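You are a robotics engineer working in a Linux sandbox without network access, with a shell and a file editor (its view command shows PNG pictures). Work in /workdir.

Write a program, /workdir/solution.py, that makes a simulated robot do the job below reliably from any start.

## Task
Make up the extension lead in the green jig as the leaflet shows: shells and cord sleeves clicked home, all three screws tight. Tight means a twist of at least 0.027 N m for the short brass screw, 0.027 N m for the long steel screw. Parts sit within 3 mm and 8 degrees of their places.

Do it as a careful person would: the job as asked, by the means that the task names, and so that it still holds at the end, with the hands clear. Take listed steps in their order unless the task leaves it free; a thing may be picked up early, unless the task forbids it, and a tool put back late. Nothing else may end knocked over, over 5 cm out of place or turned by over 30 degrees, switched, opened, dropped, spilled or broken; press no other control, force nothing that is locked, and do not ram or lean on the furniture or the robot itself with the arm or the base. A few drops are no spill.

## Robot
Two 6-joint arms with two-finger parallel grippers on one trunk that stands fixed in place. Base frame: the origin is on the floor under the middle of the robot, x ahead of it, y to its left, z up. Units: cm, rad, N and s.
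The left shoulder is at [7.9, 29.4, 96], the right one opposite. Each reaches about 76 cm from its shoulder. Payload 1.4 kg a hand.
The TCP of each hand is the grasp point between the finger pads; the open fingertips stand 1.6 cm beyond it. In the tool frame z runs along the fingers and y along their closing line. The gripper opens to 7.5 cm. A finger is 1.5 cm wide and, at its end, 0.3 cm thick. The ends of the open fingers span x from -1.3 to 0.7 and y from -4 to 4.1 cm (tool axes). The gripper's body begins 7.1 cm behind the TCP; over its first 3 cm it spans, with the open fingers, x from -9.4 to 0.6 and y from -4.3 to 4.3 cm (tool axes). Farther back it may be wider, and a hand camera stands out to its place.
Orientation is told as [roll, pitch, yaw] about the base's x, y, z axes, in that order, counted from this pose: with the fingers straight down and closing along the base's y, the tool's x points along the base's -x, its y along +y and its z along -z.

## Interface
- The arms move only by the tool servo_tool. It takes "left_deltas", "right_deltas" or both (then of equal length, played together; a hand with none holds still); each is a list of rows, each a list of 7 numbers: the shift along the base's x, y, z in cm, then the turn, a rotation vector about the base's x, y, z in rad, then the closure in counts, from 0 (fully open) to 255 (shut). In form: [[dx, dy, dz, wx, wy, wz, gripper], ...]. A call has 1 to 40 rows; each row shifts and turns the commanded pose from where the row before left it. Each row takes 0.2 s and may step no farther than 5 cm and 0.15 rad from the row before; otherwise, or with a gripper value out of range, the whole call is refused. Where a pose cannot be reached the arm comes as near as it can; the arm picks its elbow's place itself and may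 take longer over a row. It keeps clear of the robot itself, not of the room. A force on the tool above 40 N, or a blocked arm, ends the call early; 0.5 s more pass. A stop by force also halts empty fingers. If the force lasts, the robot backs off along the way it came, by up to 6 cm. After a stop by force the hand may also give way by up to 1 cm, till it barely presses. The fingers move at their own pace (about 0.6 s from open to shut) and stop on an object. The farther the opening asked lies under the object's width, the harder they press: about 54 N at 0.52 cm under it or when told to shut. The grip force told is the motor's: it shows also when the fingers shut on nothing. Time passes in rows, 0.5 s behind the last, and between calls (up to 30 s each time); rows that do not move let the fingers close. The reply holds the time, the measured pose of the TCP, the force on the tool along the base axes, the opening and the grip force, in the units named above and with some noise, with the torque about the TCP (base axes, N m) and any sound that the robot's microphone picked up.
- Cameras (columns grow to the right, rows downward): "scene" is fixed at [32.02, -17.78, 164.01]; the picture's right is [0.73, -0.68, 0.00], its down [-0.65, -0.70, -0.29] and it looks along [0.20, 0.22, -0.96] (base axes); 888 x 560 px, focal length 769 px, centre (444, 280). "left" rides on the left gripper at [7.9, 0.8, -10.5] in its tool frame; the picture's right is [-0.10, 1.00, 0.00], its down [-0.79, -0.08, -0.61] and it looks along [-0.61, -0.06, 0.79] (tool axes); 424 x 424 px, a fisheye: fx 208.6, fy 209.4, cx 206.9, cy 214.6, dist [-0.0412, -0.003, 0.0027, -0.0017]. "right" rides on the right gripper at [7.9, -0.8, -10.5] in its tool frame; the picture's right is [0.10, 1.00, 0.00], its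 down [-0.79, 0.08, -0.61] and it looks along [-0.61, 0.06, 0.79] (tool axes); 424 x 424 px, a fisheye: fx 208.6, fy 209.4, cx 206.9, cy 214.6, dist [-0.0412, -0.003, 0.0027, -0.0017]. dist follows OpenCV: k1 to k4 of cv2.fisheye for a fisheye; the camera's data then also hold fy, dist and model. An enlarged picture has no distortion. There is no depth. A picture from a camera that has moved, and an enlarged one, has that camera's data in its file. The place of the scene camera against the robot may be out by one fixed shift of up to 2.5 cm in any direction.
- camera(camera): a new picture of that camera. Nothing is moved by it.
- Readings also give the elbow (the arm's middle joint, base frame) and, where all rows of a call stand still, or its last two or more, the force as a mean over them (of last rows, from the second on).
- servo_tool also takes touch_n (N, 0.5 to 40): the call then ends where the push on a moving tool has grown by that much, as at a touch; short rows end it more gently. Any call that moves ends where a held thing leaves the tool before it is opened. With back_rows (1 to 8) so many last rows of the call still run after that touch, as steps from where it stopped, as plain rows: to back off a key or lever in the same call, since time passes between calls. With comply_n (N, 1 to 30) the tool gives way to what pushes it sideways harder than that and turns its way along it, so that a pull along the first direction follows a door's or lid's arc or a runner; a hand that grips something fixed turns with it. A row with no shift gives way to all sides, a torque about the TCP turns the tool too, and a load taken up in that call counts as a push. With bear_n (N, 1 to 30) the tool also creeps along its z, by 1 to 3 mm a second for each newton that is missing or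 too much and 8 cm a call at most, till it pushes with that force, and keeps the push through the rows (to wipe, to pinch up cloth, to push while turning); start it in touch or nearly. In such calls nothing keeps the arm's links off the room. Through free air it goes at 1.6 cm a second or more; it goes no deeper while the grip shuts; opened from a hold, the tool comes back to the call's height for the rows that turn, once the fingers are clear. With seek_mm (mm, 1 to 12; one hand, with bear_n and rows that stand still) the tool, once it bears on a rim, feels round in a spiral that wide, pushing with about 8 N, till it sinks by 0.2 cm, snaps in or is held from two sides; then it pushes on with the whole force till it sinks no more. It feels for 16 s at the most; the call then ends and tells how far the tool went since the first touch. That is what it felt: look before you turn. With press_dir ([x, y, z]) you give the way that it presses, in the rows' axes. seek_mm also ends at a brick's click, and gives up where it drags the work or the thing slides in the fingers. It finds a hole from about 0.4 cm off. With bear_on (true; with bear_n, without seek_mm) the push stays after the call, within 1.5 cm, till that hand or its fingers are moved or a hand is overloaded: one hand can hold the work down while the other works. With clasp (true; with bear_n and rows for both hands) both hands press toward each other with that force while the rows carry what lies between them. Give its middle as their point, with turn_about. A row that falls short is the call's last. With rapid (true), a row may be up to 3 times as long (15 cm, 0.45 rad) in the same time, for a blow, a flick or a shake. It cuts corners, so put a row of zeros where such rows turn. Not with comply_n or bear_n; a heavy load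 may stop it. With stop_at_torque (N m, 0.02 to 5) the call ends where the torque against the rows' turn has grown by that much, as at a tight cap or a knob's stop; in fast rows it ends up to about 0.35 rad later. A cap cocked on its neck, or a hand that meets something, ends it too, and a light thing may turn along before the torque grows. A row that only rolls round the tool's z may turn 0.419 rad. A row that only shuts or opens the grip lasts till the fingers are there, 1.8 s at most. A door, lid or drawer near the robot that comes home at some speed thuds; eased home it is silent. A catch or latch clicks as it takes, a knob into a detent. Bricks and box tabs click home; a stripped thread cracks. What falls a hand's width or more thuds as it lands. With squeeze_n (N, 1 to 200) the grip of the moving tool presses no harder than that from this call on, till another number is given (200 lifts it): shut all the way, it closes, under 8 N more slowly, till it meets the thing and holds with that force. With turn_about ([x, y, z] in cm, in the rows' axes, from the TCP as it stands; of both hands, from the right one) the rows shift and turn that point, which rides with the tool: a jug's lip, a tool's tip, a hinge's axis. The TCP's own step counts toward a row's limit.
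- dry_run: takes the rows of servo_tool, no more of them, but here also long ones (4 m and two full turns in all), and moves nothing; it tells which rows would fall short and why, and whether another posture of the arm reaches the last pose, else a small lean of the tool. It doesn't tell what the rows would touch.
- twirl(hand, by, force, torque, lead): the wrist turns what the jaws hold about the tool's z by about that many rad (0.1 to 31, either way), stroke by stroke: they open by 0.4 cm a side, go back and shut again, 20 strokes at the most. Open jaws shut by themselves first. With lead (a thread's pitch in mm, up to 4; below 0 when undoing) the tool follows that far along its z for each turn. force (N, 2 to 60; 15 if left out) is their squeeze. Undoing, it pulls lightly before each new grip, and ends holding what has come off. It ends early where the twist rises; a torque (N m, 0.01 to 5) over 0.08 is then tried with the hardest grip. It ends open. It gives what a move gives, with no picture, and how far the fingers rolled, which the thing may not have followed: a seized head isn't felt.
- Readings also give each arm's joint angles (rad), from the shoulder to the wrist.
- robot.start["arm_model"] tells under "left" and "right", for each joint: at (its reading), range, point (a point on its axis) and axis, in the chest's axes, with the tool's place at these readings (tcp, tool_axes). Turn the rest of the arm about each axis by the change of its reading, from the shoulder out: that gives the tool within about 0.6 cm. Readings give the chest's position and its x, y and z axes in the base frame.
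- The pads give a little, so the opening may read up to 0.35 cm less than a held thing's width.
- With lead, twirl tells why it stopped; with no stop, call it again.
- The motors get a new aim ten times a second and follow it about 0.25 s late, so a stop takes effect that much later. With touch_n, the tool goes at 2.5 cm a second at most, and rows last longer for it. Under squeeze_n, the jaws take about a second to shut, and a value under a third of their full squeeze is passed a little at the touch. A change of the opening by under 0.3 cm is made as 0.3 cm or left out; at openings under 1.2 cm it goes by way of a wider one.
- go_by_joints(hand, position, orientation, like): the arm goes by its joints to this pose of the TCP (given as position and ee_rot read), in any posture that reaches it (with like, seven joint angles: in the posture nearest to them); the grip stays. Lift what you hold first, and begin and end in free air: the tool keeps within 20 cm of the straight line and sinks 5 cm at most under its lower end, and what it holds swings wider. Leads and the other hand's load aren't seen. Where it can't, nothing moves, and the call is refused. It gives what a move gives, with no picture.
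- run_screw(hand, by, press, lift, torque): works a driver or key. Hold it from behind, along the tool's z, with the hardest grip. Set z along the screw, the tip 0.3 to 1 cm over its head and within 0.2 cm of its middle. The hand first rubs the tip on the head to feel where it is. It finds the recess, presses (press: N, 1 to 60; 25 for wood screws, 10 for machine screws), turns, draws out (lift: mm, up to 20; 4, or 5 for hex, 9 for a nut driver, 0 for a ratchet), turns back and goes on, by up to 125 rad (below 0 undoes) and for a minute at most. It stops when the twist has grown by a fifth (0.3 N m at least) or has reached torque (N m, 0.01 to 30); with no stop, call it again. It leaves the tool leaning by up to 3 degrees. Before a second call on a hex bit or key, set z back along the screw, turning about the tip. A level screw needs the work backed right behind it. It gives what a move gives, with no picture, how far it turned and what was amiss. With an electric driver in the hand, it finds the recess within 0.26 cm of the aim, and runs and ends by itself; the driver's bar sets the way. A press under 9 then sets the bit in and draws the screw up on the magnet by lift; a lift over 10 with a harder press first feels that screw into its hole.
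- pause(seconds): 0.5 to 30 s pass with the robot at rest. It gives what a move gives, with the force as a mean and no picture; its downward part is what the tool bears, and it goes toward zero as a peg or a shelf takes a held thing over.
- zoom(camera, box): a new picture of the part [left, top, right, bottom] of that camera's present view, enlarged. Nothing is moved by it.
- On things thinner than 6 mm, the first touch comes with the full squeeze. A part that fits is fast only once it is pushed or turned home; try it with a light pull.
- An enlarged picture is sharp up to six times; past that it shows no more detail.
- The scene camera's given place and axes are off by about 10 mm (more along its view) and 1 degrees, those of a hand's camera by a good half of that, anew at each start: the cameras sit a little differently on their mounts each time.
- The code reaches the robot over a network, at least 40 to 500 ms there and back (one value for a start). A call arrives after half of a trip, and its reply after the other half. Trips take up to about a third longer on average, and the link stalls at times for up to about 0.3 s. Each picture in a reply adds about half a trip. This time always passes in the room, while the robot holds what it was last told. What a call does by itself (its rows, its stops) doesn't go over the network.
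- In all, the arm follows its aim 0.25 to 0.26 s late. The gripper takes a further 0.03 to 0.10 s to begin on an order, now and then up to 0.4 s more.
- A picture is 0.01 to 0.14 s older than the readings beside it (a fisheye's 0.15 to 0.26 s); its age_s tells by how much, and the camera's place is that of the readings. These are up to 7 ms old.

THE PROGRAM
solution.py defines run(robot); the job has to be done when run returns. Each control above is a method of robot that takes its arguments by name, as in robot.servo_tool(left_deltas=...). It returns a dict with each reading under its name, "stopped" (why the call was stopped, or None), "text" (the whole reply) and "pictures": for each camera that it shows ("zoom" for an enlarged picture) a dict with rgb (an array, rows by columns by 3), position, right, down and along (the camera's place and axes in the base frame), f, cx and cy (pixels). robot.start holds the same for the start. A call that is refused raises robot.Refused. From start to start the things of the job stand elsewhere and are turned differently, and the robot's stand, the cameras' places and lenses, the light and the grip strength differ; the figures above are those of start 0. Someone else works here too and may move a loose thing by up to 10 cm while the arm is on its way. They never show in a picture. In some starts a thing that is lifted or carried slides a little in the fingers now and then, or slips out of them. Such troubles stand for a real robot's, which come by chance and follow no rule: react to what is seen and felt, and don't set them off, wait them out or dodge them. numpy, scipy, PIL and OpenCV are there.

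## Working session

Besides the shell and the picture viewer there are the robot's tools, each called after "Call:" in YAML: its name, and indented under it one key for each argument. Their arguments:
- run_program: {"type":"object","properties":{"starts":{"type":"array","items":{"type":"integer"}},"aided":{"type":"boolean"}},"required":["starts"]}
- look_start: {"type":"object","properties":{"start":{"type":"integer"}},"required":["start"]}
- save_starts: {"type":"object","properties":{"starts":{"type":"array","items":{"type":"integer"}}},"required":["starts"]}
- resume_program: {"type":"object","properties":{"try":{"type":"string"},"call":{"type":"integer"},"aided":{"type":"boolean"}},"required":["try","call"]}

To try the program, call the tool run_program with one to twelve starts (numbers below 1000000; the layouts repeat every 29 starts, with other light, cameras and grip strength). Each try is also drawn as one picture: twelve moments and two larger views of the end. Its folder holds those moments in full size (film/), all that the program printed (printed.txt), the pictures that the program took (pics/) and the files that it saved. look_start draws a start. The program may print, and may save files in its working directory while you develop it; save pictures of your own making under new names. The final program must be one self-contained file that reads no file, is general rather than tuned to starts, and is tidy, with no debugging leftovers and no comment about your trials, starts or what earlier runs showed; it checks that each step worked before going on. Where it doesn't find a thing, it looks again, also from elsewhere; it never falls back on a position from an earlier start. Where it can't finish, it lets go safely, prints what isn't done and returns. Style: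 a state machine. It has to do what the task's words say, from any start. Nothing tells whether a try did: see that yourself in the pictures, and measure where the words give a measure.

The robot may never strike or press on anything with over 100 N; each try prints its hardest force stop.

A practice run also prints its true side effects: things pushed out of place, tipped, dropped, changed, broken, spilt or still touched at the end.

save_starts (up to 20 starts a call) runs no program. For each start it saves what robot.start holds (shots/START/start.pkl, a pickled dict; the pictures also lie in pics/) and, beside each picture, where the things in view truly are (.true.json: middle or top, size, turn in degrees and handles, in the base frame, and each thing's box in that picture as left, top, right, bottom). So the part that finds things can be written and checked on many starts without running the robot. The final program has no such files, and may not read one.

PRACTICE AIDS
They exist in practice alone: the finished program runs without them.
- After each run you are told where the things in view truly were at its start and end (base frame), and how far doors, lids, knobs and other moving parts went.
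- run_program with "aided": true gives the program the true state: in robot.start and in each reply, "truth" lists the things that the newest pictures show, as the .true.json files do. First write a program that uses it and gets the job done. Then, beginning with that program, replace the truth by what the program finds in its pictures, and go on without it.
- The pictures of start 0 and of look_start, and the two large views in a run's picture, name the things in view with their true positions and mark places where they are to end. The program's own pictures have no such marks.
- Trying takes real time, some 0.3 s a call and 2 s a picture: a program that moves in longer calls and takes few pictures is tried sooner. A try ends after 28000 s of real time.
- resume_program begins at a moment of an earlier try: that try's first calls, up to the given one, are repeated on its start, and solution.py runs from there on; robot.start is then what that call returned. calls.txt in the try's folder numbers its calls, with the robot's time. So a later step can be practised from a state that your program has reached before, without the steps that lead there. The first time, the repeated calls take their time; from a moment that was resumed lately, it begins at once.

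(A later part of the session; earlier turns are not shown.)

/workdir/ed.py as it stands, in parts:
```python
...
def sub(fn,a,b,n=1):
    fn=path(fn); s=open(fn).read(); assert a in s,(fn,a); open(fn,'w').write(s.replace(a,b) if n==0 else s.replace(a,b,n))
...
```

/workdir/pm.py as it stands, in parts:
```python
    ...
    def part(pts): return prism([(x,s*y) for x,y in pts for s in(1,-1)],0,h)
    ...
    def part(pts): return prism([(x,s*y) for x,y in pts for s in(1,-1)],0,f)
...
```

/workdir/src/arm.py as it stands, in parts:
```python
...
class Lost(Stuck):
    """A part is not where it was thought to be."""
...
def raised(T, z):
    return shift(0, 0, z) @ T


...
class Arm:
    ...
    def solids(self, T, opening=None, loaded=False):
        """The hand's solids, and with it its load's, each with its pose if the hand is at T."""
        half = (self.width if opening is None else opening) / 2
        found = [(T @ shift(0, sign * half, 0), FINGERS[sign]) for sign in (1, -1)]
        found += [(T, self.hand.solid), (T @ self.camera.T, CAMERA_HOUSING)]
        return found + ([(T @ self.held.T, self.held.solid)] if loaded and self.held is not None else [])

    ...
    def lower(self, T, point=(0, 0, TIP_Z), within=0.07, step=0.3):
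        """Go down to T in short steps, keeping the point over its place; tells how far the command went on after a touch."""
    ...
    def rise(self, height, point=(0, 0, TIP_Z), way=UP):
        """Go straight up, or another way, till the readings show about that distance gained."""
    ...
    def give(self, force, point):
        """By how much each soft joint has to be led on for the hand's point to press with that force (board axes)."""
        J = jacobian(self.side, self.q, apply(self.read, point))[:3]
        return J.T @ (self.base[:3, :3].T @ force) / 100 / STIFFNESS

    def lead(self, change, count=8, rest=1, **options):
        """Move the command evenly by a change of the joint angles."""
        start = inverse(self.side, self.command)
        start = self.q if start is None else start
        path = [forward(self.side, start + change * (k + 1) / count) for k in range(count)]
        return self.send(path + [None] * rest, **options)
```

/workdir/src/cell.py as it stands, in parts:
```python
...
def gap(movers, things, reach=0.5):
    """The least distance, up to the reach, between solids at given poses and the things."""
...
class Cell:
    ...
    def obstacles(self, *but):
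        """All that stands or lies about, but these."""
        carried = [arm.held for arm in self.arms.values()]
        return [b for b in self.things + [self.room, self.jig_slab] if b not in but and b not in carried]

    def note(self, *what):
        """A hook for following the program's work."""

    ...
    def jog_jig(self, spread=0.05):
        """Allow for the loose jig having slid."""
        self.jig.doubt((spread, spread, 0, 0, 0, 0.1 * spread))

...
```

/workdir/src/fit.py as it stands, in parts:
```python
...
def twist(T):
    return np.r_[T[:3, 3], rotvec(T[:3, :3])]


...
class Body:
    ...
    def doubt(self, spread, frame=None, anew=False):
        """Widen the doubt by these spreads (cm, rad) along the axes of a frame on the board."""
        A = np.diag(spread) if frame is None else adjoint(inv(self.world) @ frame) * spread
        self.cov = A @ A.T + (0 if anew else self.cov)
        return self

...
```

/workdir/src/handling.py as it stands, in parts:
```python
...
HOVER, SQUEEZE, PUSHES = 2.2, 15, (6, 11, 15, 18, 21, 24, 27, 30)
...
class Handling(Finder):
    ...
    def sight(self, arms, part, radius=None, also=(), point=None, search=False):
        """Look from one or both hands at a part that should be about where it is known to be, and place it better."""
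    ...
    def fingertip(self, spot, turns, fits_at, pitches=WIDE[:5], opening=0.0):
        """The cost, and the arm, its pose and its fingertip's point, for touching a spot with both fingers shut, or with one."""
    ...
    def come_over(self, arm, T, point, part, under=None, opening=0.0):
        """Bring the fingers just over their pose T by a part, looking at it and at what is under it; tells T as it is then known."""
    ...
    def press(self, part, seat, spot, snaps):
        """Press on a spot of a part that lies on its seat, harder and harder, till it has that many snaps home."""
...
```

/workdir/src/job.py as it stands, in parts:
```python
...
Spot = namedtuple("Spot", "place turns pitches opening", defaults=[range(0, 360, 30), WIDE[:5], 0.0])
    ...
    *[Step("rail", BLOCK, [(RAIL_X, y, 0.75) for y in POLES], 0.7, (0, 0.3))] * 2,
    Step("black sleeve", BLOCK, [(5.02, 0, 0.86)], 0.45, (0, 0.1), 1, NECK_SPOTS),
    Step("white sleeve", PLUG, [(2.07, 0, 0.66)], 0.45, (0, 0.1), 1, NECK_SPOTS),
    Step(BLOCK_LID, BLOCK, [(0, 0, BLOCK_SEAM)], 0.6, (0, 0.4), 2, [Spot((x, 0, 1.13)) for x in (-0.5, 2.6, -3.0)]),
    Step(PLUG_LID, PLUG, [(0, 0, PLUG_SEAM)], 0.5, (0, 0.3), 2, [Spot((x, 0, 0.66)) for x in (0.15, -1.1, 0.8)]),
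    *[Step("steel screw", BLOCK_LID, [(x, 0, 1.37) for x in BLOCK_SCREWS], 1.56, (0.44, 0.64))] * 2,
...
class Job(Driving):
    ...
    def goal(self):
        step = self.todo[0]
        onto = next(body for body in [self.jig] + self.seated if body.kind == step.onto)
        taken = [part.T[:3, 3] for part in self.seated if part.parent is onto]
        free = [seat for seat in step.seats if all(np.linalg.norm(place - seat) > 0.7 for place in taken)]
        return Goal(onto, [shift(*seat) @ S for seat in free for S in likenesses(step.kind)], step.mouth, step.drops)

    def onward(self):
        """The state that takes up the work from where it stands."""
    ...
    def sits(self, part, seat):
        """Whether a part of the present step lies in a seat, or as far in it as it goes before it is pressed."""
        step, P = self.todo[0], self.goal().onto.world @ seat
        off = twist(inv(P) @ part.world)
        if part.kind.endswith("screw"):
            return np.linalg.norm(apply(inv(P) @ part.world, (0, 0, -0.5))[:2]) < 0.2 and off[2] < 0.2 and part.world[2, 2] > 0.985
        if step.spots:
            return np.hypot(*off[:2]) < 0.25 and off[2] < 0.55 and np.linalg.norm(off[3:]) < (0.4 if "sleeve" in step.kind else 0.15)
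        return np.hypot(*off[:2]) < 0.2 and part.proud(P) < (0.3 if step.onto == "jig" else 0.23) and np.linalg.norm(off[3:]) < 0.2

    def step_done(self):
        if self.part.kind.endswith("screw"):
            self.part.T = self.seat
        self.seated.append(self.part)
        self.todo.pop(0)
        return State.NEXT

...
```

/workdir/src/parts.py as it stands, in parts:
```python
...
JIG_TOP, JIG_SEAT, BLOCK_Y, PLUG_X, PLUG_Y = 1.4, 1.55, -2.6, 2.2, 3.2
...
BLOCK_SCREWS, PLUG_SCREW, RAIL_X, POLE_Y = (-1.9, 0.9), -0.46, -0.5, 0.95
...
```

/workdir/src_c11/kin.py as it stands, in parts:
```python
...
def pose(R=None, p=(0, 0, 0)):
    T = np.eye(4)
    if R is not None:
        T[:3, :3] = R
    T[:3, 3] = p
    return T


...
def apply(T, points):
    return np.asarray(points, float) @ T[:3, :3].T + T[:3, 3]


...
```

View /workdir/pics/a.png

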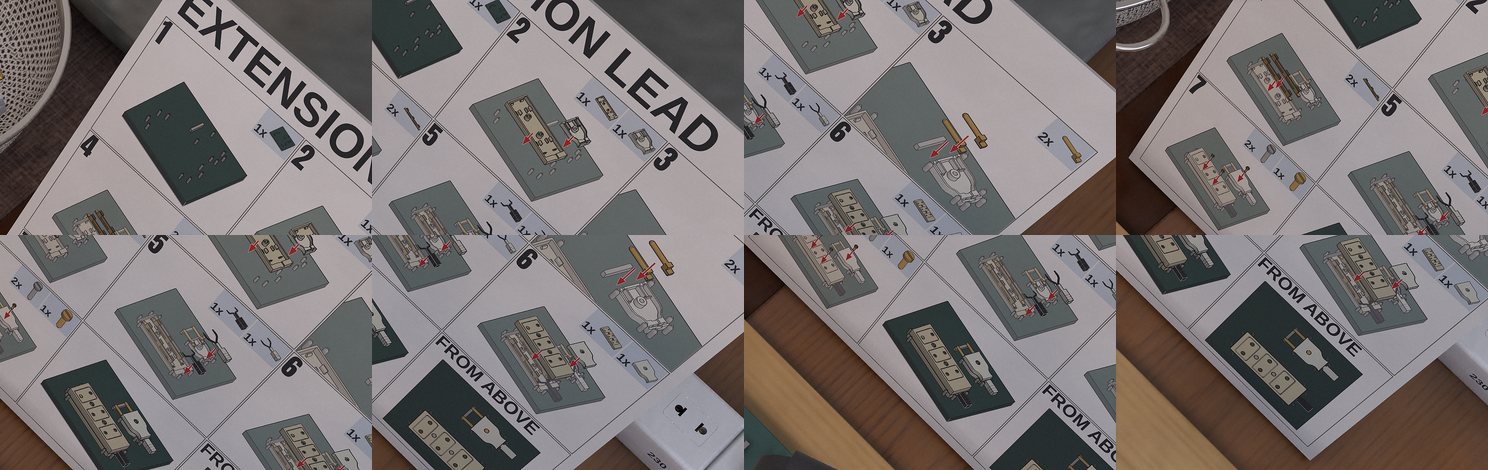

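```bash
cd /workdir; grep -n "JIG_SEAT\|JIG_TOP\|snaps" src/*.py *.py | grep -v "^final\|^solution\|^e1" | cut -c1-170; cat src/cell.py
```

```text
src/cell.py:12:JIG_SLAB = Solid([], plain=[box(-7.5, 7.5, -6.2, 6.2, 0, JIG_SEAT)])
src/cell.py:19:        self.kind, self.turns, self.snaps = kind, 0.0, 0
src/cell.py:78:    return pose(rz(yaw), np.r_[eye[:2] + np.array(middle) * drop / 100, eye[2] - drop - JIG_TOP])
src/detect.py:257:            guess.snaps = part.snaps
src/handling.py:248:    def press(self, part, seat, spot, snaps):
src/handling.py:249:        """Press on a spot of a part that lies on its seat, harder and harder, till it has that many snaps home."""
src/handling.py:257:        T, heard = self.come_over(arm, T, point, part, part.parent, spot.opening), arm.clicks - part.snaps
src/handling.py:266:            if stopped or arm.clicks - heard >= snaps:
src/handling.py:271:        part.snaps = max(0, arm.clicks - heard)
src/job.py:5:Step = namedtuple("Step", "kind onto seats mouth drops snaps spots", defaults=[0, ()])
src/job.py:15:# and is pressed at the spots till its snaps are heard.
src/job.py:17:    Step(BLOCK, "jig", [(0, BLOCK_Y, JIG_SEAT)], 1.25, (0, 0.6)),
src/job.py:18:    Step(PLUG, "jig", [(PLUG_X, PLUG_Y, JIG_SEAT)], 1.05, (0, 0.5)),
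src/job.py:212:            self.press(self.part, self.seat, spot, step.snaps)
src/job.py:213:            self.note("pressed", self.part.snaps, twist(inv(self.seat) @ self.part.T))
src/job.py:214:            if self.part.snaps >= step.snaps:
src/parts.py:25:JIG_TOP, JIG_SEAT, BLOCK_Y, PLUG_X, PLUG_Y = 1.4, 1.55, -2.6, 2.2, 3.2
src/parts.py:34:        return lathe([(JIG_TOP - 0.05, 0.197), (top - 0.31, 0.197), (top, 0.065)], x, y, 16)
src/parts.py:35:    pieces = [rounded(-7.5, 7.5, -6.2, 6.2, 0.2, JIG_TOP, 0.11), box(-1.29, -0.95, 1.91, 4.49, 1.3, 1.9)]
src/plan.py:42:        spots = spots[(np.abs(spots[:, 2]) < 0.1) | (np.abs(spots[:, 2] - JIG_SEAT) < 0.1)]
exp.py:10:    for p in cell.parts: p.__dict__.setdefault('turns',0.); p.__dict__.setdefault('snaps',0)
t1.py:11:    for k,seat,dr in (('cream lower shell',shift(0,BLOCK_Y,JIG_TOP),.7),('white lower shell',shift(PLUG_X,PLUG_Y,JIG_TOP),.6)):
t15.py:19:        med(np.array(list(product(np.arange(-7,7,.5),np.arange(-5.8,5.8,.5),[JIG_TOP+.02]))),cell.screens,'j')
t6.py:5:for p in cell.parts: p.__dict__.setdefault('turns',0.); p.snaps=2
from grips import *

# ---------------------------------------------------------------- the work place as the robot knows it

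HOMES = {
    "cream lower shell": shift(-20.5, 7.2, 0.6), "white lower shell": shift(-11.5, 7.0, 0.6),
    "white upper shell": shift(-11.5, 0.8, 0.6), "black sleeve": shift(14.8, -2.6, 1.05),
    "white sleeve": shift(14.8, 3.2, 1.05), "screwdriver": shift(*DRIVER_STAND[:2], 0.0),
}
ROOM = Solid([], plain=[box(-70, 60, -30, 12.5, -8, TABLE_Z), box(-70, 60, 12.5, 40, -8, 11)])
ROOM.outline = ROOM.outline[np.abs(ROOM.outline[:, 1] - 12.5) < 0.01]
JIG_SLAB = Solid([], plain=[box(-7.5, 7.5, -6.2, 6.2, 0, JIG_SEAT)])
BERTH = 3.5


class Part(Body):
    def __init__(self, kind, T):
        super().__init__(T, SOLIDS[kind])
        self.kind, self.turns, self.snaps = kind, 0.0, 0

    def face_up(self):
        """Turn a screw about its own axis, which changes nothing, till its x points upward."""
        if self.kind.endswith("screw"):
            back = pose(rz(-np.arctan2(self.world[2, 1], self.world[2, 0])))
            self.T, self.cov = self.T @ inv(back), adjoint(back) @ self.cov @ adjoint(back).T

    def proud(self, seat):
        """How far the highest corner of its underside stands over where it would in the seat (a pose on the board)."""
        underside = self.solid.corners[self.solid.corners[:, 2] < self.solid.low[2] + 0.05]
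        return (apply(inv(seat) @ self.world, underside) - underside)[:, 2].max()


def cheapest(options, judge, limit=np.inf, patience=12):
    """Judge the (lower bound, item) options in their order, till none is likely to beat the best (cost, result) or the limit."""
    best, idle = (np.inf, None), 0
    for bound, item in sorted(options, key=lambda option: option[0]):
        if bound >= min(best[0], limit) - 0.15 or idle > patience:
            break
        result = judge(item)
        if result and result[0] < best[0]:
            best, idle = result, 0
        elif result and best[1] is not None:
            idle += 1
    return best


def gap(movers, things, reach=0.5):
    """The least distance, up to the reach, between solids at given poses and the things."""
    least = reach
    for thing in things:
        back, B = inv(thing.world), thing.solid
        for T, A in movers:
            T = back @ T
            middle, half = T[:3, :3] @ A.middle + T[:3, 3], np.abs(T[:3, :3]) @ (A.high - A.middle) + least
            low, high = middle - half, middle + half
            if (low < B.high).all() and (high > B.low).all():
                least = B.nearest(apply(T, A.outline), least)
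                least = A.nearest(apply(inv(T), B.outline[((B.outline > low) & (B.outline < high)).all(1)]), least)
                if least < 0:
                    return least
    return least


def jig_guess(shot):
    """The pose that the jig has if it is the largest green patch, level and facing the robot; or None."""
    red, yellow = np.moveaxis(chroma(shot.image) - shot.cast, 2, 0)
    mask = ((red < -0.16) & (np.abs(yellow) < 0.17) & (shot.image[..., 1] < 190)).astype(np.uint8)
    mask = cv2.morphologyEx(mask, cv2.MORPH_OPEN, np.ones((5, 5), np.uint8))
    outlines = cv2.findContours(mask, cv2.RETR_EXTERNAL, cv2.CHAIN_APPROX_NONE)[0]
    if not outlines:
        return None
    rays, eye = shot.rays(max(outlines, key=cv2.contourArea)[:, 0]), shot.camera.world[:3, 3]
    if len(rays) < 50 or rays[:, 2].max() > -0.05:
        return None
    middle, (a, b), angle = cv2.minAreaRect((100 * rays[:, :2] / -rays[:, 2:]).astype(np.float32))
    drop = 100 * (15.0 + 12.4) / (a + b)
    yaw = wrap(np.radians(angle + (90 if a < b else 0)) + np.pi / 2, np.pi) - np.pi / 2
    return pose(rz(yaw), np.r_[eye[:2] + np.array(middle) * drop / 100, eye[2] - drop - JIG_TOP])


class Cell:
    """The arms and all known bodies; every pose is told in the board's frame."""

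    def __init__(self, robot):
        self.robot = robot
        self.arms = {side: Arm(robot, side) for side in SIDES}
        self.board, self.jig = Part("board", np.eye(4)), Part("jig", np.eye(4))
        self.room, self.jig_slab = Body(np.eye(4), ROOM), Body(np.eye(4), JIG_SLAB, self.jig)
        self.parts, self.last_seen, self.false_leads, self.berth = [], {}, [], BERTH

    def other(self, arm):
        return self.arms["left" if arm.side == "right" else "right"]

    @property
    def things(self):
        return [self.board, self.jig] + self.parts

    @property
    def screens(self):
        return self.things + [body for arm in self.arms.values() for body in [arm.hand] + arm.fingers]

    def obstacles(self, *but):
        """All that stands or lies about, but these."""
        carried = [arm.held for arm in self.arms.values()]
        return [b for b in self.things + [self.room, self.jig_slab] if b not in but and b not in carried]

    def note(self, *what):
        """A hook for following the program's work."""

    # ---- looking

    def calibrate_camera(self, arm):
        """Find the camera's true place on the hand from its view of the fingers at three openings."""
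        views = []
        for opening in (4.0, 1.2, OPEN):
            arm.grip(opening)
            shot = arm.picture(apply(arm.T, (0, 0, 0.3)), 3.0 + opening / 4)
            fingers = [Body(f.T, f.solid, arm.hand) for f in arm.fingers]
            views.append((shot, fingers, fingers))
        arm.camera.T = arm.told_mount
        arm.camera.doubt((0.4, 0.4, 0.8, 0.009, 0.009, 0.009), anew=True)
        fit = Fit(views, [arm.camera]).search(8).keep()
        self.note("camera", arm, fit)
        arm.cast = np.median(chroma(np.vstack([shot.image[silhouette(shot, fingers) > 0] for shot, fingers, _ in views])), axis=0)
        return fit.share() > 0.48

    def find_board(self, arm):
        """Find the jig and the board from where the arm is, and place the arm's base by them."""
        guess = jig_guess(arm.picture(apply(arm.camera.world, (0, -6, 20)), 15))
        if guess is not None:
            guess = jig_guess(arm.picture(guess[:3, 3], 14))
        if guess is None:
            return False
        shot, seen, held = arm.picture(apply(guess, (-6, 0, 0)), 22), [self.board, self.jig], arm.T
        arm.hand.T = inv(guess) @ held
        arm.hand.doubt((1.0, 1.0, 1.5, 0.05, 0.05, 0.05), np.eye(4), anew=True)
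        arm.hand.doubt((0, 0, 2.0, 0, 0, 0), arm.camera.world)
        fit = Fit([(shot, seen, seen + arm.fingers)], [arm.hand]).search(10)
        self.note("board", arm, fit)
        seen_at, base = arm.T, arm.T @ inv(held)
        found = fit.share() > 0.48 and base[2, 2] > 0.985
        if found:
            upright = rz(np.arctan2(base[1, 0], base[0, 0]))
            arm.base = pose(upright, -upright @ inv(base)[:3, 3])
            arm.P[:6, :6] = np.diag([3.0, 3.0, 3.0, 0.008, 0.008, 0.1]) ** 2
        arm.predict()
        if found:
            fit = Fit([(shot, seen, seen + arm.fingers)], [arm.hand])
            fit.set(np.linalg.solve(fit.roots[0], twist(inv(arm.T) @ seen_at)))
            fit.solve((2.5, 1.6, 1.0)).keep()
            arm.learn()
        return found

    def fit(self, shots, free=(), search=False):
        """Place the hands and the free bodies by the (arm, picture) pairs; with search, the first of those may be far off."""
        known = [b for b in self.things if b in free or np.trace(b.cov) < 0.1]
        hands = [arm.hand for arm in self.arms.values()] + [shot.camera for _, shot in shots] + [self.jig] * (self.jig not in free)

        def views(but=()):
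            return [(shot, [b for b in known + self.other(arm).fingers if not set(but) & set(b.line())], self.screens) for arm, shot in shots]

        fit = Fit(views(), list(free) + hands)
        if not search:
            fit.solve((6, 4, 2.5, 1.6, 1.0))
        if search or fit.share() < 0.48:
            fit.undo()
            Fit(views(free[:1]), list(free[1:]) + hands).search()
            for body in free[:1]:
                seen = [b for b in self.screens if body in b.line() and b.solid.points.size]
                Fit([(shot, seen, self.screens) for _, shot in shots], [body]).search()
            fit.adopt().solve((2.5, 1.6, 1.0))
        self.note("look", shots[0][0], fit)
        return fit

    def accept(self, fit):
        fit.keep()
        for arm in self.arms.values():
            arm.learn()

    def look(self, arm, point, radius, free=(), search=False):
        """Take a picture, and place the hand and the free bodies by it if it shows them well enough."""
        for _ in range(2):
            fit = self.fit([(arm, arm.picture(point, radius))], free, search)
            if fit.share() > 0.42:
                self.accept(fit)
                return True
            fit.undo()
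        return False

    def jog_jig(self, spread=0.05):
        """Allow for the loose jig having slid."""
        self.jig.doubt((spread, spread, 0, 0, 0, 0.1 * spread))

    def find_jig(self, arm):
        cov = self.jig.cov
        self.jog_jig(0.9)
        if not self.look(arm, self.jig.middle, 12, [self.jig], True):
            self.jig.cov = cov

    def calibrate_fingers(self, arm):
        """Let the other hand's camera see the fingertips over the jig, to tell how far ahead of their own camera they are."""
        point = np.array([-2.0, -2.6, 4.0])
        poses = [pose(rz(yaw) @ ry(-pitch) @ DOWN, point + (0, 0, TIP_Z)) for pitch in (0.1, 0.4, 0.7) for yaw in (1.57, 1.0, 2.1)]
        T = max(poses, key=lambda T: min(slack(arm.joints_for(T)), 0.2))
        arm.grip(2.5)
        self.go(arm, T)
        self.look(arm, point - (0, 0, 2), 7)
        if self.post_spotter(arm, point, T):
            jaw = Body(np.eye(4), None, arm.hand).doubt((0.03, 0.03, 0.2, 0, 0, 0), arm.camera.world)
            for finger in arm.fingers:
                finger.parent = jaw
            fit = self.fit([(each, each.picture(point - (0, 0, 1), 5)) for each in (self.other(arm), arm)], [jaw], True)
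            for finger in arm.fingers:
                finger.parent = arm.hand
            if min(fit.share(finger) for finger in arm.fingers) > 0.3:
                self.accept(fit)
                arm.move_fingers(jaw.T)
            else:
                fit.undo()

    # ---- moving about

    def lifted(self, arm, q, height):
        """A posture with the hand that much higher, drawn in toward the shoulder where it must be."""
        T = raised(forward(arm.side, q), height)
        inward = -rz(q[0])[:, 0]
        for pull in np.arange(0, 12, 0.5):
            higher = inverse(arm.side, shift(*pull * inward) @ T)
            if higher is not None and higher[2] > min(q[2], 0.5):
                return np.clip(higher, Q_LOW + 0.01, Q_HIGH - 0.01)
        return q

    def rooms(self, arm):
        """A function that tells a posture's room to the things round the hand, and to the other arm."""
        other = self.other(arm)
        things, there = self.obstacles() + other.bodies + [other.held] * (other.held is not None), other.balls(other.q)
        return lambda q: np.array([gap(arm.solids(arm.pose_at(q), loaded=True), things, 1.5), apart(arm.balls(q), there)])

    def ways(self, arm, q):
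        """Postures to pass on the way to one: ever higher over the board, then more and more round about."""
        levels, random = [arm.pose_at(end)[2, 3] for end in (arm.q, q)], np.random.default_rng(0)

        def over(height):
            return [self.lifted(arm, end, min(levels) + height - z) if min(levels) + height > z else end for end, z in zip((arm.q, q), levels)]

        yield from map(over, (0, 2, 4.5, 8, 13, 18))
        for k in range(120):
            first, last = over((0, 2, 6)[k % 3])
            via = np.mean([first, last] + [PARKED] * (k % 4), axis=0) + random.normal(0, 0.1 + k / 300, 6)
            if slack(via) > 0.1 and 0.8 < via[2] < 2.1 and forward(arm.side, via)[0, 3] > 22:
                yield [first, via, last]

    def travel(self, arm, q):
        """Take the arm to a posture, over whatever stands between and round the other arm."""
        room, best = self.rooms(arm), (np.inf, None)
        ends = [(room(posture), arm.pose_at(posture)[:3, 3]) for posture in (arm.q, q)]

        def shortfall(path):
            worst = 0.0
            for a, b in zip(path[:-1], path[1:]):
                count = int(np.abs(b - a) @ (45, 45, 30, 24, 17, 9) / 1.5) + 1
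                for posture in np.linspace(a, b, count + 1)[1:]:
                    tip = arm.pose_at(posture)[:3, 3]
                    need = np.min([(1.5, self.berth)] + [free + np.linalg.norm(tip - end) * np.array([0.35, 0.2]) for free, end in ends], axis=0)
                    worst = max(worst, ((need - room(posture)) * (1, 0.3)).max())
                    if worst >= best[0]:
                        return worst
            return worst

        for vias in self.ways(arm, q):
            best = min(best, (shortfall([arm.q] + vias + [q]), vias), key=lambda way: way[0])
            if best[0] < 0.15:
                break
        self.note("travel" if best[0] < 0.15 and len(best[1]) == 2 else "detour", arm.side, best[0], len(best[1]), ends[0][0], ends[1][0])
        if arm.follow(best[1] + [q]):
            raise Stuck("the %s arm was stopped on its way" % arm.side)

    def make_room(self, arm):
        """Move an arm away from the other, joint by joint."""
        room, path = self.rooms(arm), [arm.q]
        while len(path) < 8 and room(path[-1])[1] < self.berth:
            steps = [path[-1] + sign * step for step in np.diag([0.04, 0.04, 0.06, 0.08, 0.1, 0.15]) for sign in (1, -1, 0)]
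            path.append(max((q for q in steps if slack(q) >= min(0.03, slack(arm.q))), key=lambda q: room(q) @ (5, 1)))
        if len(path) > 1:
            arm.follow(path[1:])

    def park(self, arm, way=()):
        """Fold an arm away, and swing it outward as far as these postures of the other arm ask."""
        busy = [self.other(arm).balls(q) for q in way]
        for swing in (0, 0.3, 0.6):
            q = PARKED + (SIDES[arm.side] * swing, 0, 0, 0, 0, 0)
            if all(apart(arm.balls(q), balls) >= self.berth for balls in busy):
                break
        if np.abs(arm.q - q).max() > 0.1:
            self.travel(arm, q)

    def go(self, arm, T):
        """Take the hand to a pose, with the other arm out of the way."""
        q, other = arm.joints_for(T), self.other(arm)
        if slack(q) < 0:
            raise Stuck("out of the %s arm's reach" % arm.side)
        way = np.linspace(arm.q, q, 10)
        there = other.balls(other.q)
        if any(apart(arm.balls(p), there) < self.berth or gap(arm.solids(arm.pose_at(p), loaded=True), other.bodies, 4) < 4 for p in way):
            self.park(other, way[5:])
        self.travel(arm, q)

    def vantages(self, arm, point, distances, above=0.32):
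        """Poses of the hand from which its camera sees the point clear of the fingers, each with the ray."""
        aim = unit(arm.camera.T[:3, :3] @ (0, -above, 1))
        for heading, tilt, distance in product(np.radians(np.arange(0, 360, 20)), np.radians([8, 20, 32, 44, 56, 68]), distances):
            R = rz(heading) @ ry(np.arctan2(-aim[0], aim[2]) - tilt) @ DOWN
            T = pose(R, point - distance * R @ aim - R @ arm.camera.T[:3, 3])
            q = arm.joints_for(T)
            if slack(q) > 0.08 and q[2] > 0.65:
                yield T, q, R @ aim

    def visible(self, eye, points, solids, grow=0.1):
        """The share of the points that none of the (pose, solid) pairs hides."""
        hidden = [solid.hides(apply(inv(T), eye), apply(inv(T), points), grow) for T, solid in solids]
        return 1 - np.any(hidden, axis=0).mean() if hidden else 1.0

    def vantage(self, arm, point, distance, unlike=(), above=0.32, points=None):
        """The cost and pose of a hand that sees the point, or the points, from that far and from other sides than these rays."""
        if points is None:
            points = point + box(-1, 1, -1, 1, 0, 0)
            screens = [b for b in self.parts if b.kind == "screwdriver" and np.linalg.norm(b.middle - point) > 1]
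        else:
            screens = self.obstacles(self.room, self.jig_slab)

        def judge(item):
            cost, T = item
            seen = self.visible((T @ arm.camera.T)[:3, 3], points, [(b.world, b.solid) for b in screens], 0)
            return gap(arm.solids(T, loaded=True), self.obstacles(), 1.5) >= 1.5 and (cost + 3 * (1 - seen), T)

        options = [(np.arccos(-ray[2]) ** 2 + 3 * sum(np.exp((ray @ seen - 1) / 0.12) for seen in unlike)
                    + 0.08 * np.abs(q - arm.q).sum(), T) for T, q, ray in self.vantages(arm, point, [distance], above)]
        return cheapest([(option[0], option) for option in options], judge, patience=30)

    def post_spotter(self, arm, point, T, points=None, sweep=()):
        """Bring the other hand to see the point across the view that this hand has from T, clear of the sweep's poses too."""
        other = self.other(arm)
        if other.held is not None:
            return False
        own = unit(point - (T @ arm.camera.T)[:3, 3])
        points = point + box(-0.6, 0.6, -0.6, 0.6, -0.3, -0.1) if points is None else points
        working = [Body(*pair) for pair in arm.solids(T) + arm.solids(raised(T, 3))]
        swept = [Body(*pair) for each in sweep for pair in arm.solids(each)]
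        tall = [(b.world, b.solid) for b in self.parts if b.kind == "screwdriver" and b is not arm.held]
        postures = [arm.q] + [arm.joints_for(each) for each in (T, raised(T, 3), *sweep)]
        busy = [arm.balls(q) for q in postures if q is not None]
        options = list(self.vantages(other, point, (20, 26, 33, 40)))
        here = apply(inv(other.camera.world), point)
        if np.linalg.norm(unit(here)[:2] - (0, -0.3)) < 0.3 and here[2] < 36:
            options.append((other.T, other.q, unit(point - other.camera.world[:3, 3])))

        def judge(option):
            cost, pose_, q = option
            if min(apart(other.balls(q, OPEN), balls) for balls in busy) < self.berth:
                return None
            solids = other.solids(pose_, OPEN)
            if gap(solids, self.obstacles(), 2) < 2 or gap(solids, working, 4.5) < 4.5 or gap(solids, swept, 2.5) < 2.5:
                return None
            return cost + 1.5 * (1 - self.visible((pose_ @ other.camera.T)[:3, 3], points, arm.solids(T) + solids[:2] + tall)), q

        costs = [1.5 * (ray @ own) ** 2 + 0.02 * np.linalg.norm(point - (pose_ @ other.camera.T)[:3, 3]) + 0.3 * (q is not other.q)
                 for pose_, q, ray in options]
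        cost, q = cheapest([(c, (c, pose_, q)) for c, (pose_, q, _) in zip(costs, options)], judge)
        self.note("spotter", cost)
        if cost > 2.5:
            return False
        if other.opening < OPEN:
            other.grip(OPEN)
        if q is not other.q:
            self.travel(other, q)
        return True
```

```bash
cd /workdir; cat > e1.py <<'EOF'
from ed import *
sub('cell.py','self.kind, self.turns, self.snaps = kind, 0.0, 0','self.kind, self.turns = kind, 0.0')
sub('cell.py','0, JIG_SEAT)])','0, JIG_CLEAR)])')
sub('parts.py','JIG_TOP, JIG_SEAT,','JIG_TOP, JIG_CLEAR,')
sub('plan.py','JIG_SEAT','JIG_CLEAR')
s=open('src/handling.py').read()
a=s.index('    def press(self, part')
s=s[:a]+'''    def press(self, part, seat, spot):
        """Press on a spot of a part that lies on its seat, harder and harder; tells whether it has clicked home and stayed."""
        things, P = self.obstacles(), part.parent.world @ seat
        turns = np.arctan2(P[1, 0], P[0, 0]) + np.radians(spot.turns)
        best = self.fingertip(np.r_[apply(P, spot.place)[:2], apply(part.world, spot.place)[2]], turns,
                              lambda arm, T: gap(arm.solids(raised(T, 0.25), spot.opening), things, 0.2), spot.pitches, spot.opening)[1]
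        if best is None:
            return False
        (arm, T, point), before, led = best, part.T, np.zeros(6)
        T, heard = self.come_over(arm, T, point, part, part.parent, spot.opening), arm.clicks
        if np.linalg.norm((part.T - before)[:2, 3]) > 0.25:
            raise Lost("the %s has been moved" % part.kind)
        arm.lower(raised(T, -0.1), point, 0.1)
        for force in PUSHES:
            step, snapped = arm.give(-force * UP, point) - led, arm.clicks > heard
            stopped = arm.lead(step, 4, 2)
            led = 0 * led if stopped else led + step
            self.note("press", force, arm.force, apply(arm.T, point))
            if stopped or snapped:
                break
        arm.lead(-led, 6)
        self.jog_jig()
        arm.rise(HOVER)
        if arm.clicks > heard:
            part.T = seat
            part.doubt((0.04, 0.04, 0.02, 0.008, 0.008, 0.01), anew=True)
            return True
        part.doubt((0.05, 0.05, 0.2, 0.04, 0.04, 0.02), pose(None, part.middle), anew=True)
        self.sight([arm], part, also=[part.parent])
        return False
'''
open('src/handling.py','w').write(s)
sub('job.py','"kind onto seats mouth drops snaps spots", defaults=[0, ()])','"kind onto seats mouth drops spots", defaults=[()])')
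sub('job.py','and is pressed at the spots till its snaps are heard.','and is pressed at the spots till it clicks.')
sub('job.py','''[(0, BLOCK_Y, JIG_SEAT)], 1.25, (0, 0.6)),''','''[(0, BLOCK_Y, JIG_TOP)], 1.4, (0.1, 0.7), [Spot((x, 0, z)) for x, z in ((-0.3, 0.2), (0.9, 0.89), (-0.6, 0.2))]),''')
sub('job.py','''[(PLUG_X, PLUG_Y, JIG_SEAT)], 1.05, (0, 0.5)),''','''[(PLUG_X, PLUG_Y, JIG_TOP)], 1.2, (0.1, 0.6), [Spot((x, 0, z)) for x, z in ((PLUG_SCREW, 0.68), (0.5, 0.15))]),''')
s=open('src/job.py').read()
s=s.replace('(0, 0.1), 1, NECK','(0, 0.1), NECK').replace('(0, 0.4), 2, [Spot((x, 0, 1.13)) for x in (-0.5, 2.6, -3.0)]','(0, 0.4), [Spot((x, 0, 1.13)) for x in (-0.3, 0.3, 1.9, -1.9)]')
s=s.replace('(0, 0.3), 2, [Spot((x, 0, 0.66)) for x in (0.15, -1.1, 0.8)]','(0, 0.3), [Spot((x, 0, 0.66)) for x in (0.15, -0.2, 0.8, -1.1)]')
open('src/job.py','w').write(s)
sub('job.py','''        step = self.todo[0]
        for spot in step.spots:
            self.press(self.part, self.seat, spot, step.snaps)
            self.note("pressed", self.part.snaps, twist(inv(self.seat) @ self.part.T))
            if self.part.snaps >= step.snaps:
                return self.step_done()
''','''        for spot in self.todo[0].spots:
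            if self.press(self.part, self.seat, spot):
                return self.step_done()
            self.note("pressed", spot.place, twist(inv(self.seat) @ self.part.T))
''')
sub('job.py','(0.3 if step.onto == "jig" else 0.23)','0.23')
EOF
python3 e1.py; cat src/detect.py; cat src/search.py
```

```text
from plan import *

# ---------------------------------------------------------------- finding loose parts in a picture

METALS = {"rail": "brass", "prong": "brass", "brass screw": "brass", "steel screw": "steel"}
EVIDENCE = {"rail": 35, "prong": 32, "brass screw": 16, "steel screw": 14}
WOOD, PAD = (0.16, 0.32), 110


def disc(radius):
    return cv2.getStructuringElement(cv2.MORPH_ELLIPSE, (2 * int(radius) + 1,) * 2)


def bins(normals):
    return np.round(np.arctan2(normals[:, 1], normals[:, 0]) / np.pi * 8).astype(int) % 8


def strange_edges(shot, outlined, covered):
    """At half size, for each of eight directions: the edges of the picture that no known thing accounts for."""
    known = np.zeros((8, *shot.rgb.shape[:2]), np.uint8)
    for body in outlined:
        e = Edges(shot, body, outlined + covered, 3000)
        u, v = np.round(e.pixels).astype(int).T
        for k in (-1, 0, 1):
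            known[(bins(e.normals) + k) % 8, v, u] = 1
    hidden = cv2.dilate(silhouette(shot, covered), disc(3))
    planes = [np.where(cv2.dilate(mask, disc(3)) | hidden, 0.03, plane) for mask, plane in zip(known, edge_planes(shot.image, 2 * EDGE_CONTRAST ** 2))]
    return [np.sqrt(cv2.GaussianBlur(plane, (0, 0), 2.0)[::2, ::2]) for plane in planes]


def tint(shot, metal, point, covered):
    """At half size, from 0 to 1: how much the things near the point have that metal's colour."""
    red, yellow = np.moveaxis(chroma(cv2.GaussianBlur(shot.image, (0, 0), 0.8)[::2, ::2]) - shot.cast - WOOD, 2, 0)
    if metal == "brass":
        plane = np.minimum(yellow - red - 0.02, 1.5 * yellow) / 0.13
    else:
        scale = shot.f / np.linalg.norm(point - shot.camera.world[:3, 3]) / 2
        thin = cv2.morphologyEx(red, cv2.MORPH_BLACKHAT, disc(0.7 * scale))
        plane = np.minimum(np.minimum(thin - 0.025, 0.03 - red), -0.05 - yellow) / 0.07
    return np.where(cv2.dilate(silhouette(shot, covered), disc(2))[::2, ::2], 0, np.tanh(np.maximum(plane, 0))).astype(np.float32)


def core(solid):
    """Steps from the solid's middle along its length, with weights: positive inside it, negative just past its ends."""
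    half = np.eye(3)[np.argmax(solid.high - solid.low)] * (solid.high - solid.middle)
    shares = np.r_[np.linspace(-0.85, 0.85, 12), np.outer(1 + np.array([0.3, 0.6]) / half.max(), (1, -1)).ravel()]
    return np.outer(shares, half), np.where(np.abs(shares) < 1, 1 / 12, -0.17)


def template(shot, solid, T, count=70):
    """Points of the solid's picture about its middle's, each with a map's number and a weight: edges, then inside and outside."""
    eye = apply(inv(T), shot.camera.world[:3, 3])
    index = solid.facing(eye)
    index = index[np.linspace(0, len(index) - 1, min(len(index), 2 * count)).astype(int)]
    index = index[~solid.hides(eye, solid.points[index])]
    points, middle = apply(T, solid.points[index]), shot.project(apply(T, solid.middle))
    pixels = shot.project(points)
    t = shot.project(points + 0.01 * solid.tangents[index] @ T[:3, :3].T) - pixels
    weights = np.linalg.norm(t, axis=1) * solid.weights[index]
    ray = eye - solid.points[index]
    weights *= np.where(((ray * solid.n1[index]).sum(1) > 0) == ((ray * solid.n2[index]).sum(1) > 0), 0.4, 1)
    steps, signs = core(solid)
    return [(pixels - middle, bins(np.c_[-t[:, 1], t[:, 0]]), weights / weights.sum()),
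            (shot.project(apply(T, solid.middle + steps)) - middle, np.full(len(steps), 8), signs)]


def matches(shot, maps, kind, tile, span, count):
    """The best few (score, pixel of the middle, rotation) for a kind of part within a span (cm) of the tile's middle."""
    solid = SOLIDS[kind]
    corners = shot.project(tile + box(-span, span, -span, span, 0, 0)) / 2
    low, high = (np.clip(c, 0, len(maps[0])).astype(int) for c in (corners.min(0), corners.max(0)))
    maps = np.pad(maps, ((0, 0), (PAD, PAD), (PAD, PAD)), constant_values=0.15)
    steps = int(2 * np.pi * solid.radius / 0.3)
    best, which, tried = np.zeros((high - low)[::-1], np.float32), np.zeros((high - low)[::-1], int), []
    if not best.size:
        return []

    def summed(offsets, numbers, weights):
        score = np.zeros_like(best)
        for (u, v), k, w in zip(np.clip(np.round(offsets / 2), -PAD, PAD).astype(int) + low + PAD, numbers, weights):
            cv2.scaleAdd(maps[k, v:v + best.shape[0], u:u + best.shape[1]], w, score, score)
        return score

    for R, yaw in product(rests(kind), np.arange(steps) * 2 * np.pi / steps):
        edges, inside = template(shot, solid, pose(rz(yaw), tile) @ lying(kind, R))
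        score = summed(*edges) * (np.maximum(summed(*inside), 0) + 0.05 if kind in METALS else 1)
        which[score > best] = len(tried)
        np.maximum(best, score, out=best)
        tried.append(rz(yaw) @ R)
    peaks = np.argwhere(best >= cv2.dilate(best, np.ones((13, 13), np.uint8)))
    peaks = sorted(map(tuple, peaks), key=lambda p: -best[p])[:count]
    return [(float(best[p]), 2.0 * (low + p[::-1]), tried[which[p]]) for p in peaks]


def metal_share(shot, part, screens):
    """How much of the part's picture has the colour of its metal."""
    if part.kind not in METALS:
        return 1.0
    inside = cv2.erode(silhouette(shot, [part]), disc(2))[::2, ::2] > 0
    return tint(shot, METALS[part.kind], part.middle, screens)[inside].mean() if inside.any() else 0.0


def unlike(kind, turns):
    """Those of the turns that differ for a part of this kind."""
    return [A for k, A in enumerate(turns) if not any(np.allclose(A, B @ S[:3, :3]) for B in turns[:k] for S in likenesses(kind))]


def propped_guesses(kind, R, point, shots, screens):
    """The ways in which a metal part could lie along the line in space that has its colour in all the pictures."""
    solid, random = SOLIDS[kind], np.random.default_rng(0)
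    planes = [cv2.GaussianBlur(tint(shot, METALS[kind], point, screens), (0, 0), 3) for shot in shots]
    steps, weights = core(solid)
    mean, spread = np.r_[point, R @ unit(steps[0])], np.array([0.5, 0.5, 0.5, 0.25, 0.25, 0.4])
    for _ in range(8):
        lines = mean + spread * random.normal(size=(1500, 6))
        points = lines[:, None, :3] + (steps @ unit(steps[0]))[:, None] * unit(lines[:, None, 3:])
        score = sum(shot.sample(shot.project(points) / 2, plane) @ weights for shot, plane in zip(shots, planes))
        best = lines[np.argsort(-score)[:80]]
        best[:, 3:] = unit(best[:, 3:])
        mean, spread = best.mean(0), best.std(0)
    frame = rz(np.arctan2(mean[4], mean[3])) @ ry(-np.arcsin(unit(mean[3:])[2]))
    along = np.eye(3) if steps[0, 0] else ry(np.pi / 2)
    turns = [frame @ rz(flip) @ rx(roll) @ along for flip, roll in product((0, np.pi), np.arange(8) * np.pi / 4)]
    return [Part(kind, pose(turn, mean[:3] - turn @ solid.middle)).doubt((0.15, 0.12, 0.12, 0.25, 0.1, 0.1), pose(frame, mean[:3]))
            for turn in unlike(kind, turns)]


class Detecting(Planner):
    def resting(self, kind, R, point, ray, height):
        """A part, turned like that, on the line of sight through the point, with the doubt that the ground there leaves."""
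        solid = SOLIDS[kind]
        rest = lying(kind, R)
        under = apply(rest, solid.outline[::len(solid.outline) // 60]) * (1.1, 1.1, 0)
        lift, low, high = apply(rest, solid.middle)[2], 0.0, 0.0
        for _ in range(3):
            middle = point + ray * ((low + high) / 2 + lift - point[2]) / ray[2]
            levels = height(middle + under)
            low, high = levels.min(), levels.max()
        part = Part(kind, shift(*middle - (0, 0, lift)) @ rest)
        step = 0.4 * (high - low)
        tilt = 0.03 + min(step / solid.radius, 0.25)
        part.doubt((0.2, 0.2, 0.04, tilt, tilt, 0.05 + 0.1 / solid.radius), pose(None, middle))
        return part.doubt((0, 0, step, 0, 0, 0), pose(rot(np.cross(UP, -ray)), middle))

    def masks(self, kind):
        """The known parts whose own colour or edges could be taken for a part of that kind."""
        lying_about = [b for b in self.parts if all(arm.held is not b for arm in self.arms.values())]
        return [b for b in lying_about if b.solid.brass or METALS.get(kind) == "steel" or b.parent is not self.jig and "upper" not in b.kind]

    def clues(self, kind, shots):
        """Guesses (rotation, point, line of sight) at where a part of that kind lies, the likeliest first."""
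        found, height = [], self.heights()
        for tile, shot in shots:
            covered = self.masks(kind) + shot.hands
            plane = tint(shot, METALS.get(kind), tile, covered)
            if kind not in METALS or cv2.blur(plane, (4, 4)).max() > 0.4:
                maps = strange_edges(shot, [b for b in self.obstacles(self.room, self.jig_slab) if b not in covered], covered) + [plane]
                for score, pixel, R in matches(shot, maps, kind, tile, TILE / 2 + 0.3, 3):
                    ray = unit(shot.rays(pixel))
                    point = self.resting(kind, R, shot.on_level(pixel, 0), ray, height).middle
                    if point[1] > TABLE_EDGE - 0.5 and score > (0.12 if kind in METALS else 0.33):
                        refuted = sum(old == kind and np.linalg.norm(point - place) < 0.8 for old, place in self.false_leads)
                        found.append((score * 0.4 ** refuted, R, point, ray))
        self.note("clues", kind, [(int(100 * c[0]), *map(int, c[2][:2])) for c in sorted(found, key=lambda clue: -clue[0])[:6]])
        return [clue[1:] for clue in sorted(found, key=lambda clue: -clue[0])]

    def close_ups(self, part):
        """Pictures of a part's place from near by: from above, and from two other sides."""
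        rays, point = [], part.middle
        points = apply(part.world, part.solid.outline[::len(part.solid.outline) // 20]) + 0.15 * UP
        for _ in range(3):
            views = [(*self.vantage(arm, point, 16 + part.solid.radius, rays, points=points), arm) for arm in self.arms.values() if arm.held is None]
            _, T, arm = min(views, key=lambda view: view[0] + 0.3 * (np.abs(view[2].q - PARKED).max() < 0.1))
            if T is None:
                return
            arm.grip(OPEN)
            self.go(arm, T)
            self.look(arm, np.clip(point, (-35, -9, 0), (35, 9, 0)), 9)
            rays.append(unit(point - arm.camera.world[:3, 3]))
            yield self.still(arm, point, part.solid.radius + 1.4)

    def best_pose(self, guesses, shots):
        """The evidence for the best of the guessed parts, and that part, fitted to the pictures."""
        cameras = [shot.camera for shot in shots[1:]]

        def views(part):
            return [(shot, [part], self.obstacles(self.room, self.jig_slab) + shot.hands) for shot in shots]

        tried = []
        for part in guesses:
            whole = Fit(views(part), [part] + cameras)
            fit = Fit(views(part)[:1], [part]).search(3).keep()
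            tried.append((fit.evidence() - 0.4 * fit.u @ fit.u, part, whole))
        best = []
        for _, part, whole in sorted(tried, key=lambda t: -t[0])[:4]:
            for view in views(part)[1:]:
                part.cov = part.cov * 3
                Fit([view], [part, view[0].camera]).search(3).keep()
            whole.adopt().solve((2.5, 1.6, 1.0))
            best.append((whole.evidence() - 0.4 * whole.u @ whole.u, part, whole, whole.u))
            whole.undo()
            for camera, root in zip(cameras, whole.roots[1:]):
                camera.cov = root @ root.T
        evidence, part, whole, u = max(best, key=lambda t: t[0])
        whole.set(u)
        self.note("examined", self.arms["left"], whole, [int(t[0]) for t in best])
        T = part.T
        whole.undo()
        part.T = T
        part.doubt((0.08, 0.08, 0.06, 0.05, 0.05, 0.03), pose(None, part.middle), anew=True)
        return evidence / len(shots), part

    def level_guesses(self, kind, R, point, ray):
        """The ways in which a part could lie level at a clue, along the line that the clue's rotation gives it."""
        height = self.heights()
        yaw = next(np.arctan2(*(R @ rest.T)[1::-1, 0]) for rest in rests(kind) if (R @ rest.T)[2, 2] > 0.999)
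        return [self.resting(kind, turn, point, ray, height)
                for turn in unlike(kind, [rz(yaw + flip) @ rest for rest, flip in product(rests(kind), (0, np.pi))])]

    def recognise(self, kind, guesses, shots):
        """The part, as one of the guesses has it or propped up there, if the close pictures bear that out; else None."""
        screens, found, line = self.masks(kind), [(0, None)], (guesses[0].T[:3, :3], guesses[0].middle)
        for propped in (False, True)[:1 + (kind in METALS)]:
            evidence, part = self.best_pose(propped_guesses(kind, *line, shots, screens) if propped else guesses, shots)
            colour = np.mean([metal_share(shot, part, screens) for shot in shots])
            self.note("found", kind, evidence, colour, twist(part.T))
            if colour > 0.3:
                found.append((evidence / EVIDENCE.get(kind, 50), part))
            if colour < 0.1 or found[-1][0] > 0.7:
                break
        evidence, part = max(found, key=lambda f: f[0])
        return part if evidence > 0.35 else None

    def examine(self, guesses):
        """Look closely at the place of the guessed parts; tells the part that is found there, now a known one, or None."""
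        shots = list(self.close_ups(guesses[0]))
        self.note("closeups", guesses, shots)
        part = self.recognise(guesses[0].kind, guesses, shots) if len(shots) > 1 else None
        self.parts += [part] * (part is not None)
        return part

    def forget(self, part):
        part.attach(None)
        self.parts.remove(part)
        self.last_seen[part.kind] = part.middle * (1, 1, 0)

    def seek(self, part):
        """Look for a part that has been moved, round the place where it was thought to be."""
        self.forget(part)
        self.locate(part.kind, self.scan([self.last_seen[part.kind]]))

    def revisit(self, part, *poses):
        """Look closely at a part that may have been disturbed, or lie in one of the poses; seek it if it does not."""
        self.forget(part)
        guesses = [Part(part.kind, T) for T in (part.T, *poses)]
        for guess in guesses:
            guess.snaps = part.snaps
            guess.doubt((0.2, 0.2, 0.1, 0.08, 0.08, 0.1), pose(None, guess.middle))
        if self.examine(guesses) is None:
            self.locate(part.kind, self.scan([self.last_seen[part.kind]]))

    def locate(self, kind, shots, count=1):
        """Add up to that many parts of the kind to the known ones, by the clues in the pictures."""
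        found, tried = [], []
        for R, point, ray in self.clues(kind, shots) if count > 0 else ():
            if len(found) == count or len(tried) > count + 5:
                break
            if all(np.linalg.norm(point - old) > 0.8 for old in tried) and all(b.solid.distance(apply(inv(b.T), [point]))[0] > 0.35 for b in found):
                tried.append(point)
                part = self.examine(self.level_guesses(kind, R, point, ray))
                if part is None:
                    self.false_leads.append((kind, point))
                else:
                    found.append(part)
        return found
from cell import *

# ---------------------------------------------------------------- getting to know the work place

SEEKING = ((0.55, 0.5, 1.3, 1.1), (0.3, 0.5, 1.3, 1.1), (0.8, 0.5, 1.3, 1.1), (0.55, 0.2, 1.4, 1.1), (0.55, 0.7, 1.0, 1.0),
           (0.1, 0.3, 1.3, 1.0), (0.9, 0.3, 1.3, 1.0))
TILE, TILE_RADIUS = 8.0, 7.3
TILES = np.array([(x, y, 0) for x in np.arange(-52, 29, TILE) for y in np.arange(-10, 15, TILE)])


class Finder(Cell):
    def register(self, arm):
        """Calibrate the hand's camera and find the board with it."""
        if not any(self.calibrate_camera(arm) for _ in range(2)):
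            arm.camera.T = arm.told_mount
            arm.camera.doubt((0.3, 0.3, 0.5, 0.008, 0.008, 0.008), anew=True)
        for turn, *rest in SEEKING:
            arm.follow([np.array([-SIDES[arm.side] * turn - 0.1 * (arm.side == "left"), *rest, 0, 0])])
            if self.find_board(arm):
                return
        raise Stuck("the %s camera does not find the jig" % arm.side)

    def learn_arm(self, arm, points):
        """Look at places on the board from several sides, so that the filter learns the arm's offsets."""
        rays = []
        for point in np.array(points, float):
            far = not rays
            _, T = self.vantage(arm, point, 26 if far else 21, rays)
            if T is not None:
                self.go(arm, T)
                rays.append(unit(point - arm.camera.world[:3, 3]))
                self.look(arm, point, 13 if far else 9, search=True)

    def still(self, arm, point, radius):
        """A picture that keeps its place when the hand moves on, with what of the hands could stand in its way."""
        shot = arm.picture(point, radius)
        shot.camera.attach(None)
        shot.camera.doubt((0.06, 0.06, 0.08, 0.002, 0.002, 0.002))
        shot.hands = [Body(b.world, b.solid) for b in self.screens if b not in self.things]
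        return shot

    def scan(self, tiles):
        """A picture from above of each of these places."""
        shots, left = [], list(tiles)
        while left:
            first = min(left, key=lambda tile: tile[0])
            middle = np.mean([tile for tile in left if np.abs(tile - first).max() < 2.1 * TILE and tile[0] < first[0] + 1.1 * TILE], axis=0)
            views = [(*self.vantage(arm, point, distance, above=0.5), arm) for arm in self.arms.values() if arm.held is None
                     for point, distance in ((middle, 29), (first, 24))]
            views = [(cost + k % 2, T, arm) for k, (cost, T, arm) in enumerate(views) if T is not None]
            if not views:
                left = [tile for tile in left if tile is not first]
                continue
            _, T, arm = min(views, key=lambda view: view[0])
            arm.grip(OPEN)
            self.go(arm, T)
            self.look(arm, np.clip(middle, (-27, -4, 0), (27, 4, 0)), 14)
            eye, rest = arm.camera.world[:3, 3], []
            hands = [(b.world, b.solid) for b in arm.fingers + self.other(arm).bodies]
            for tile in left:
                p = unit(apply(inv(arm.camera.world), tile))
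                good = p[2] > 0.78 and unit(eye - tile)[2] > 0.8 and self.visible(eye, tile + box(-4.5, 4.5, -4.5, 4.5, 0, 0), hands) == 1
                if good or tile is first:
                    shots.append((tile, self.still(arm, tile, TILE_RADIUS)))
                else:
                    rest.append(tile)
            left = rest
        return shots
```

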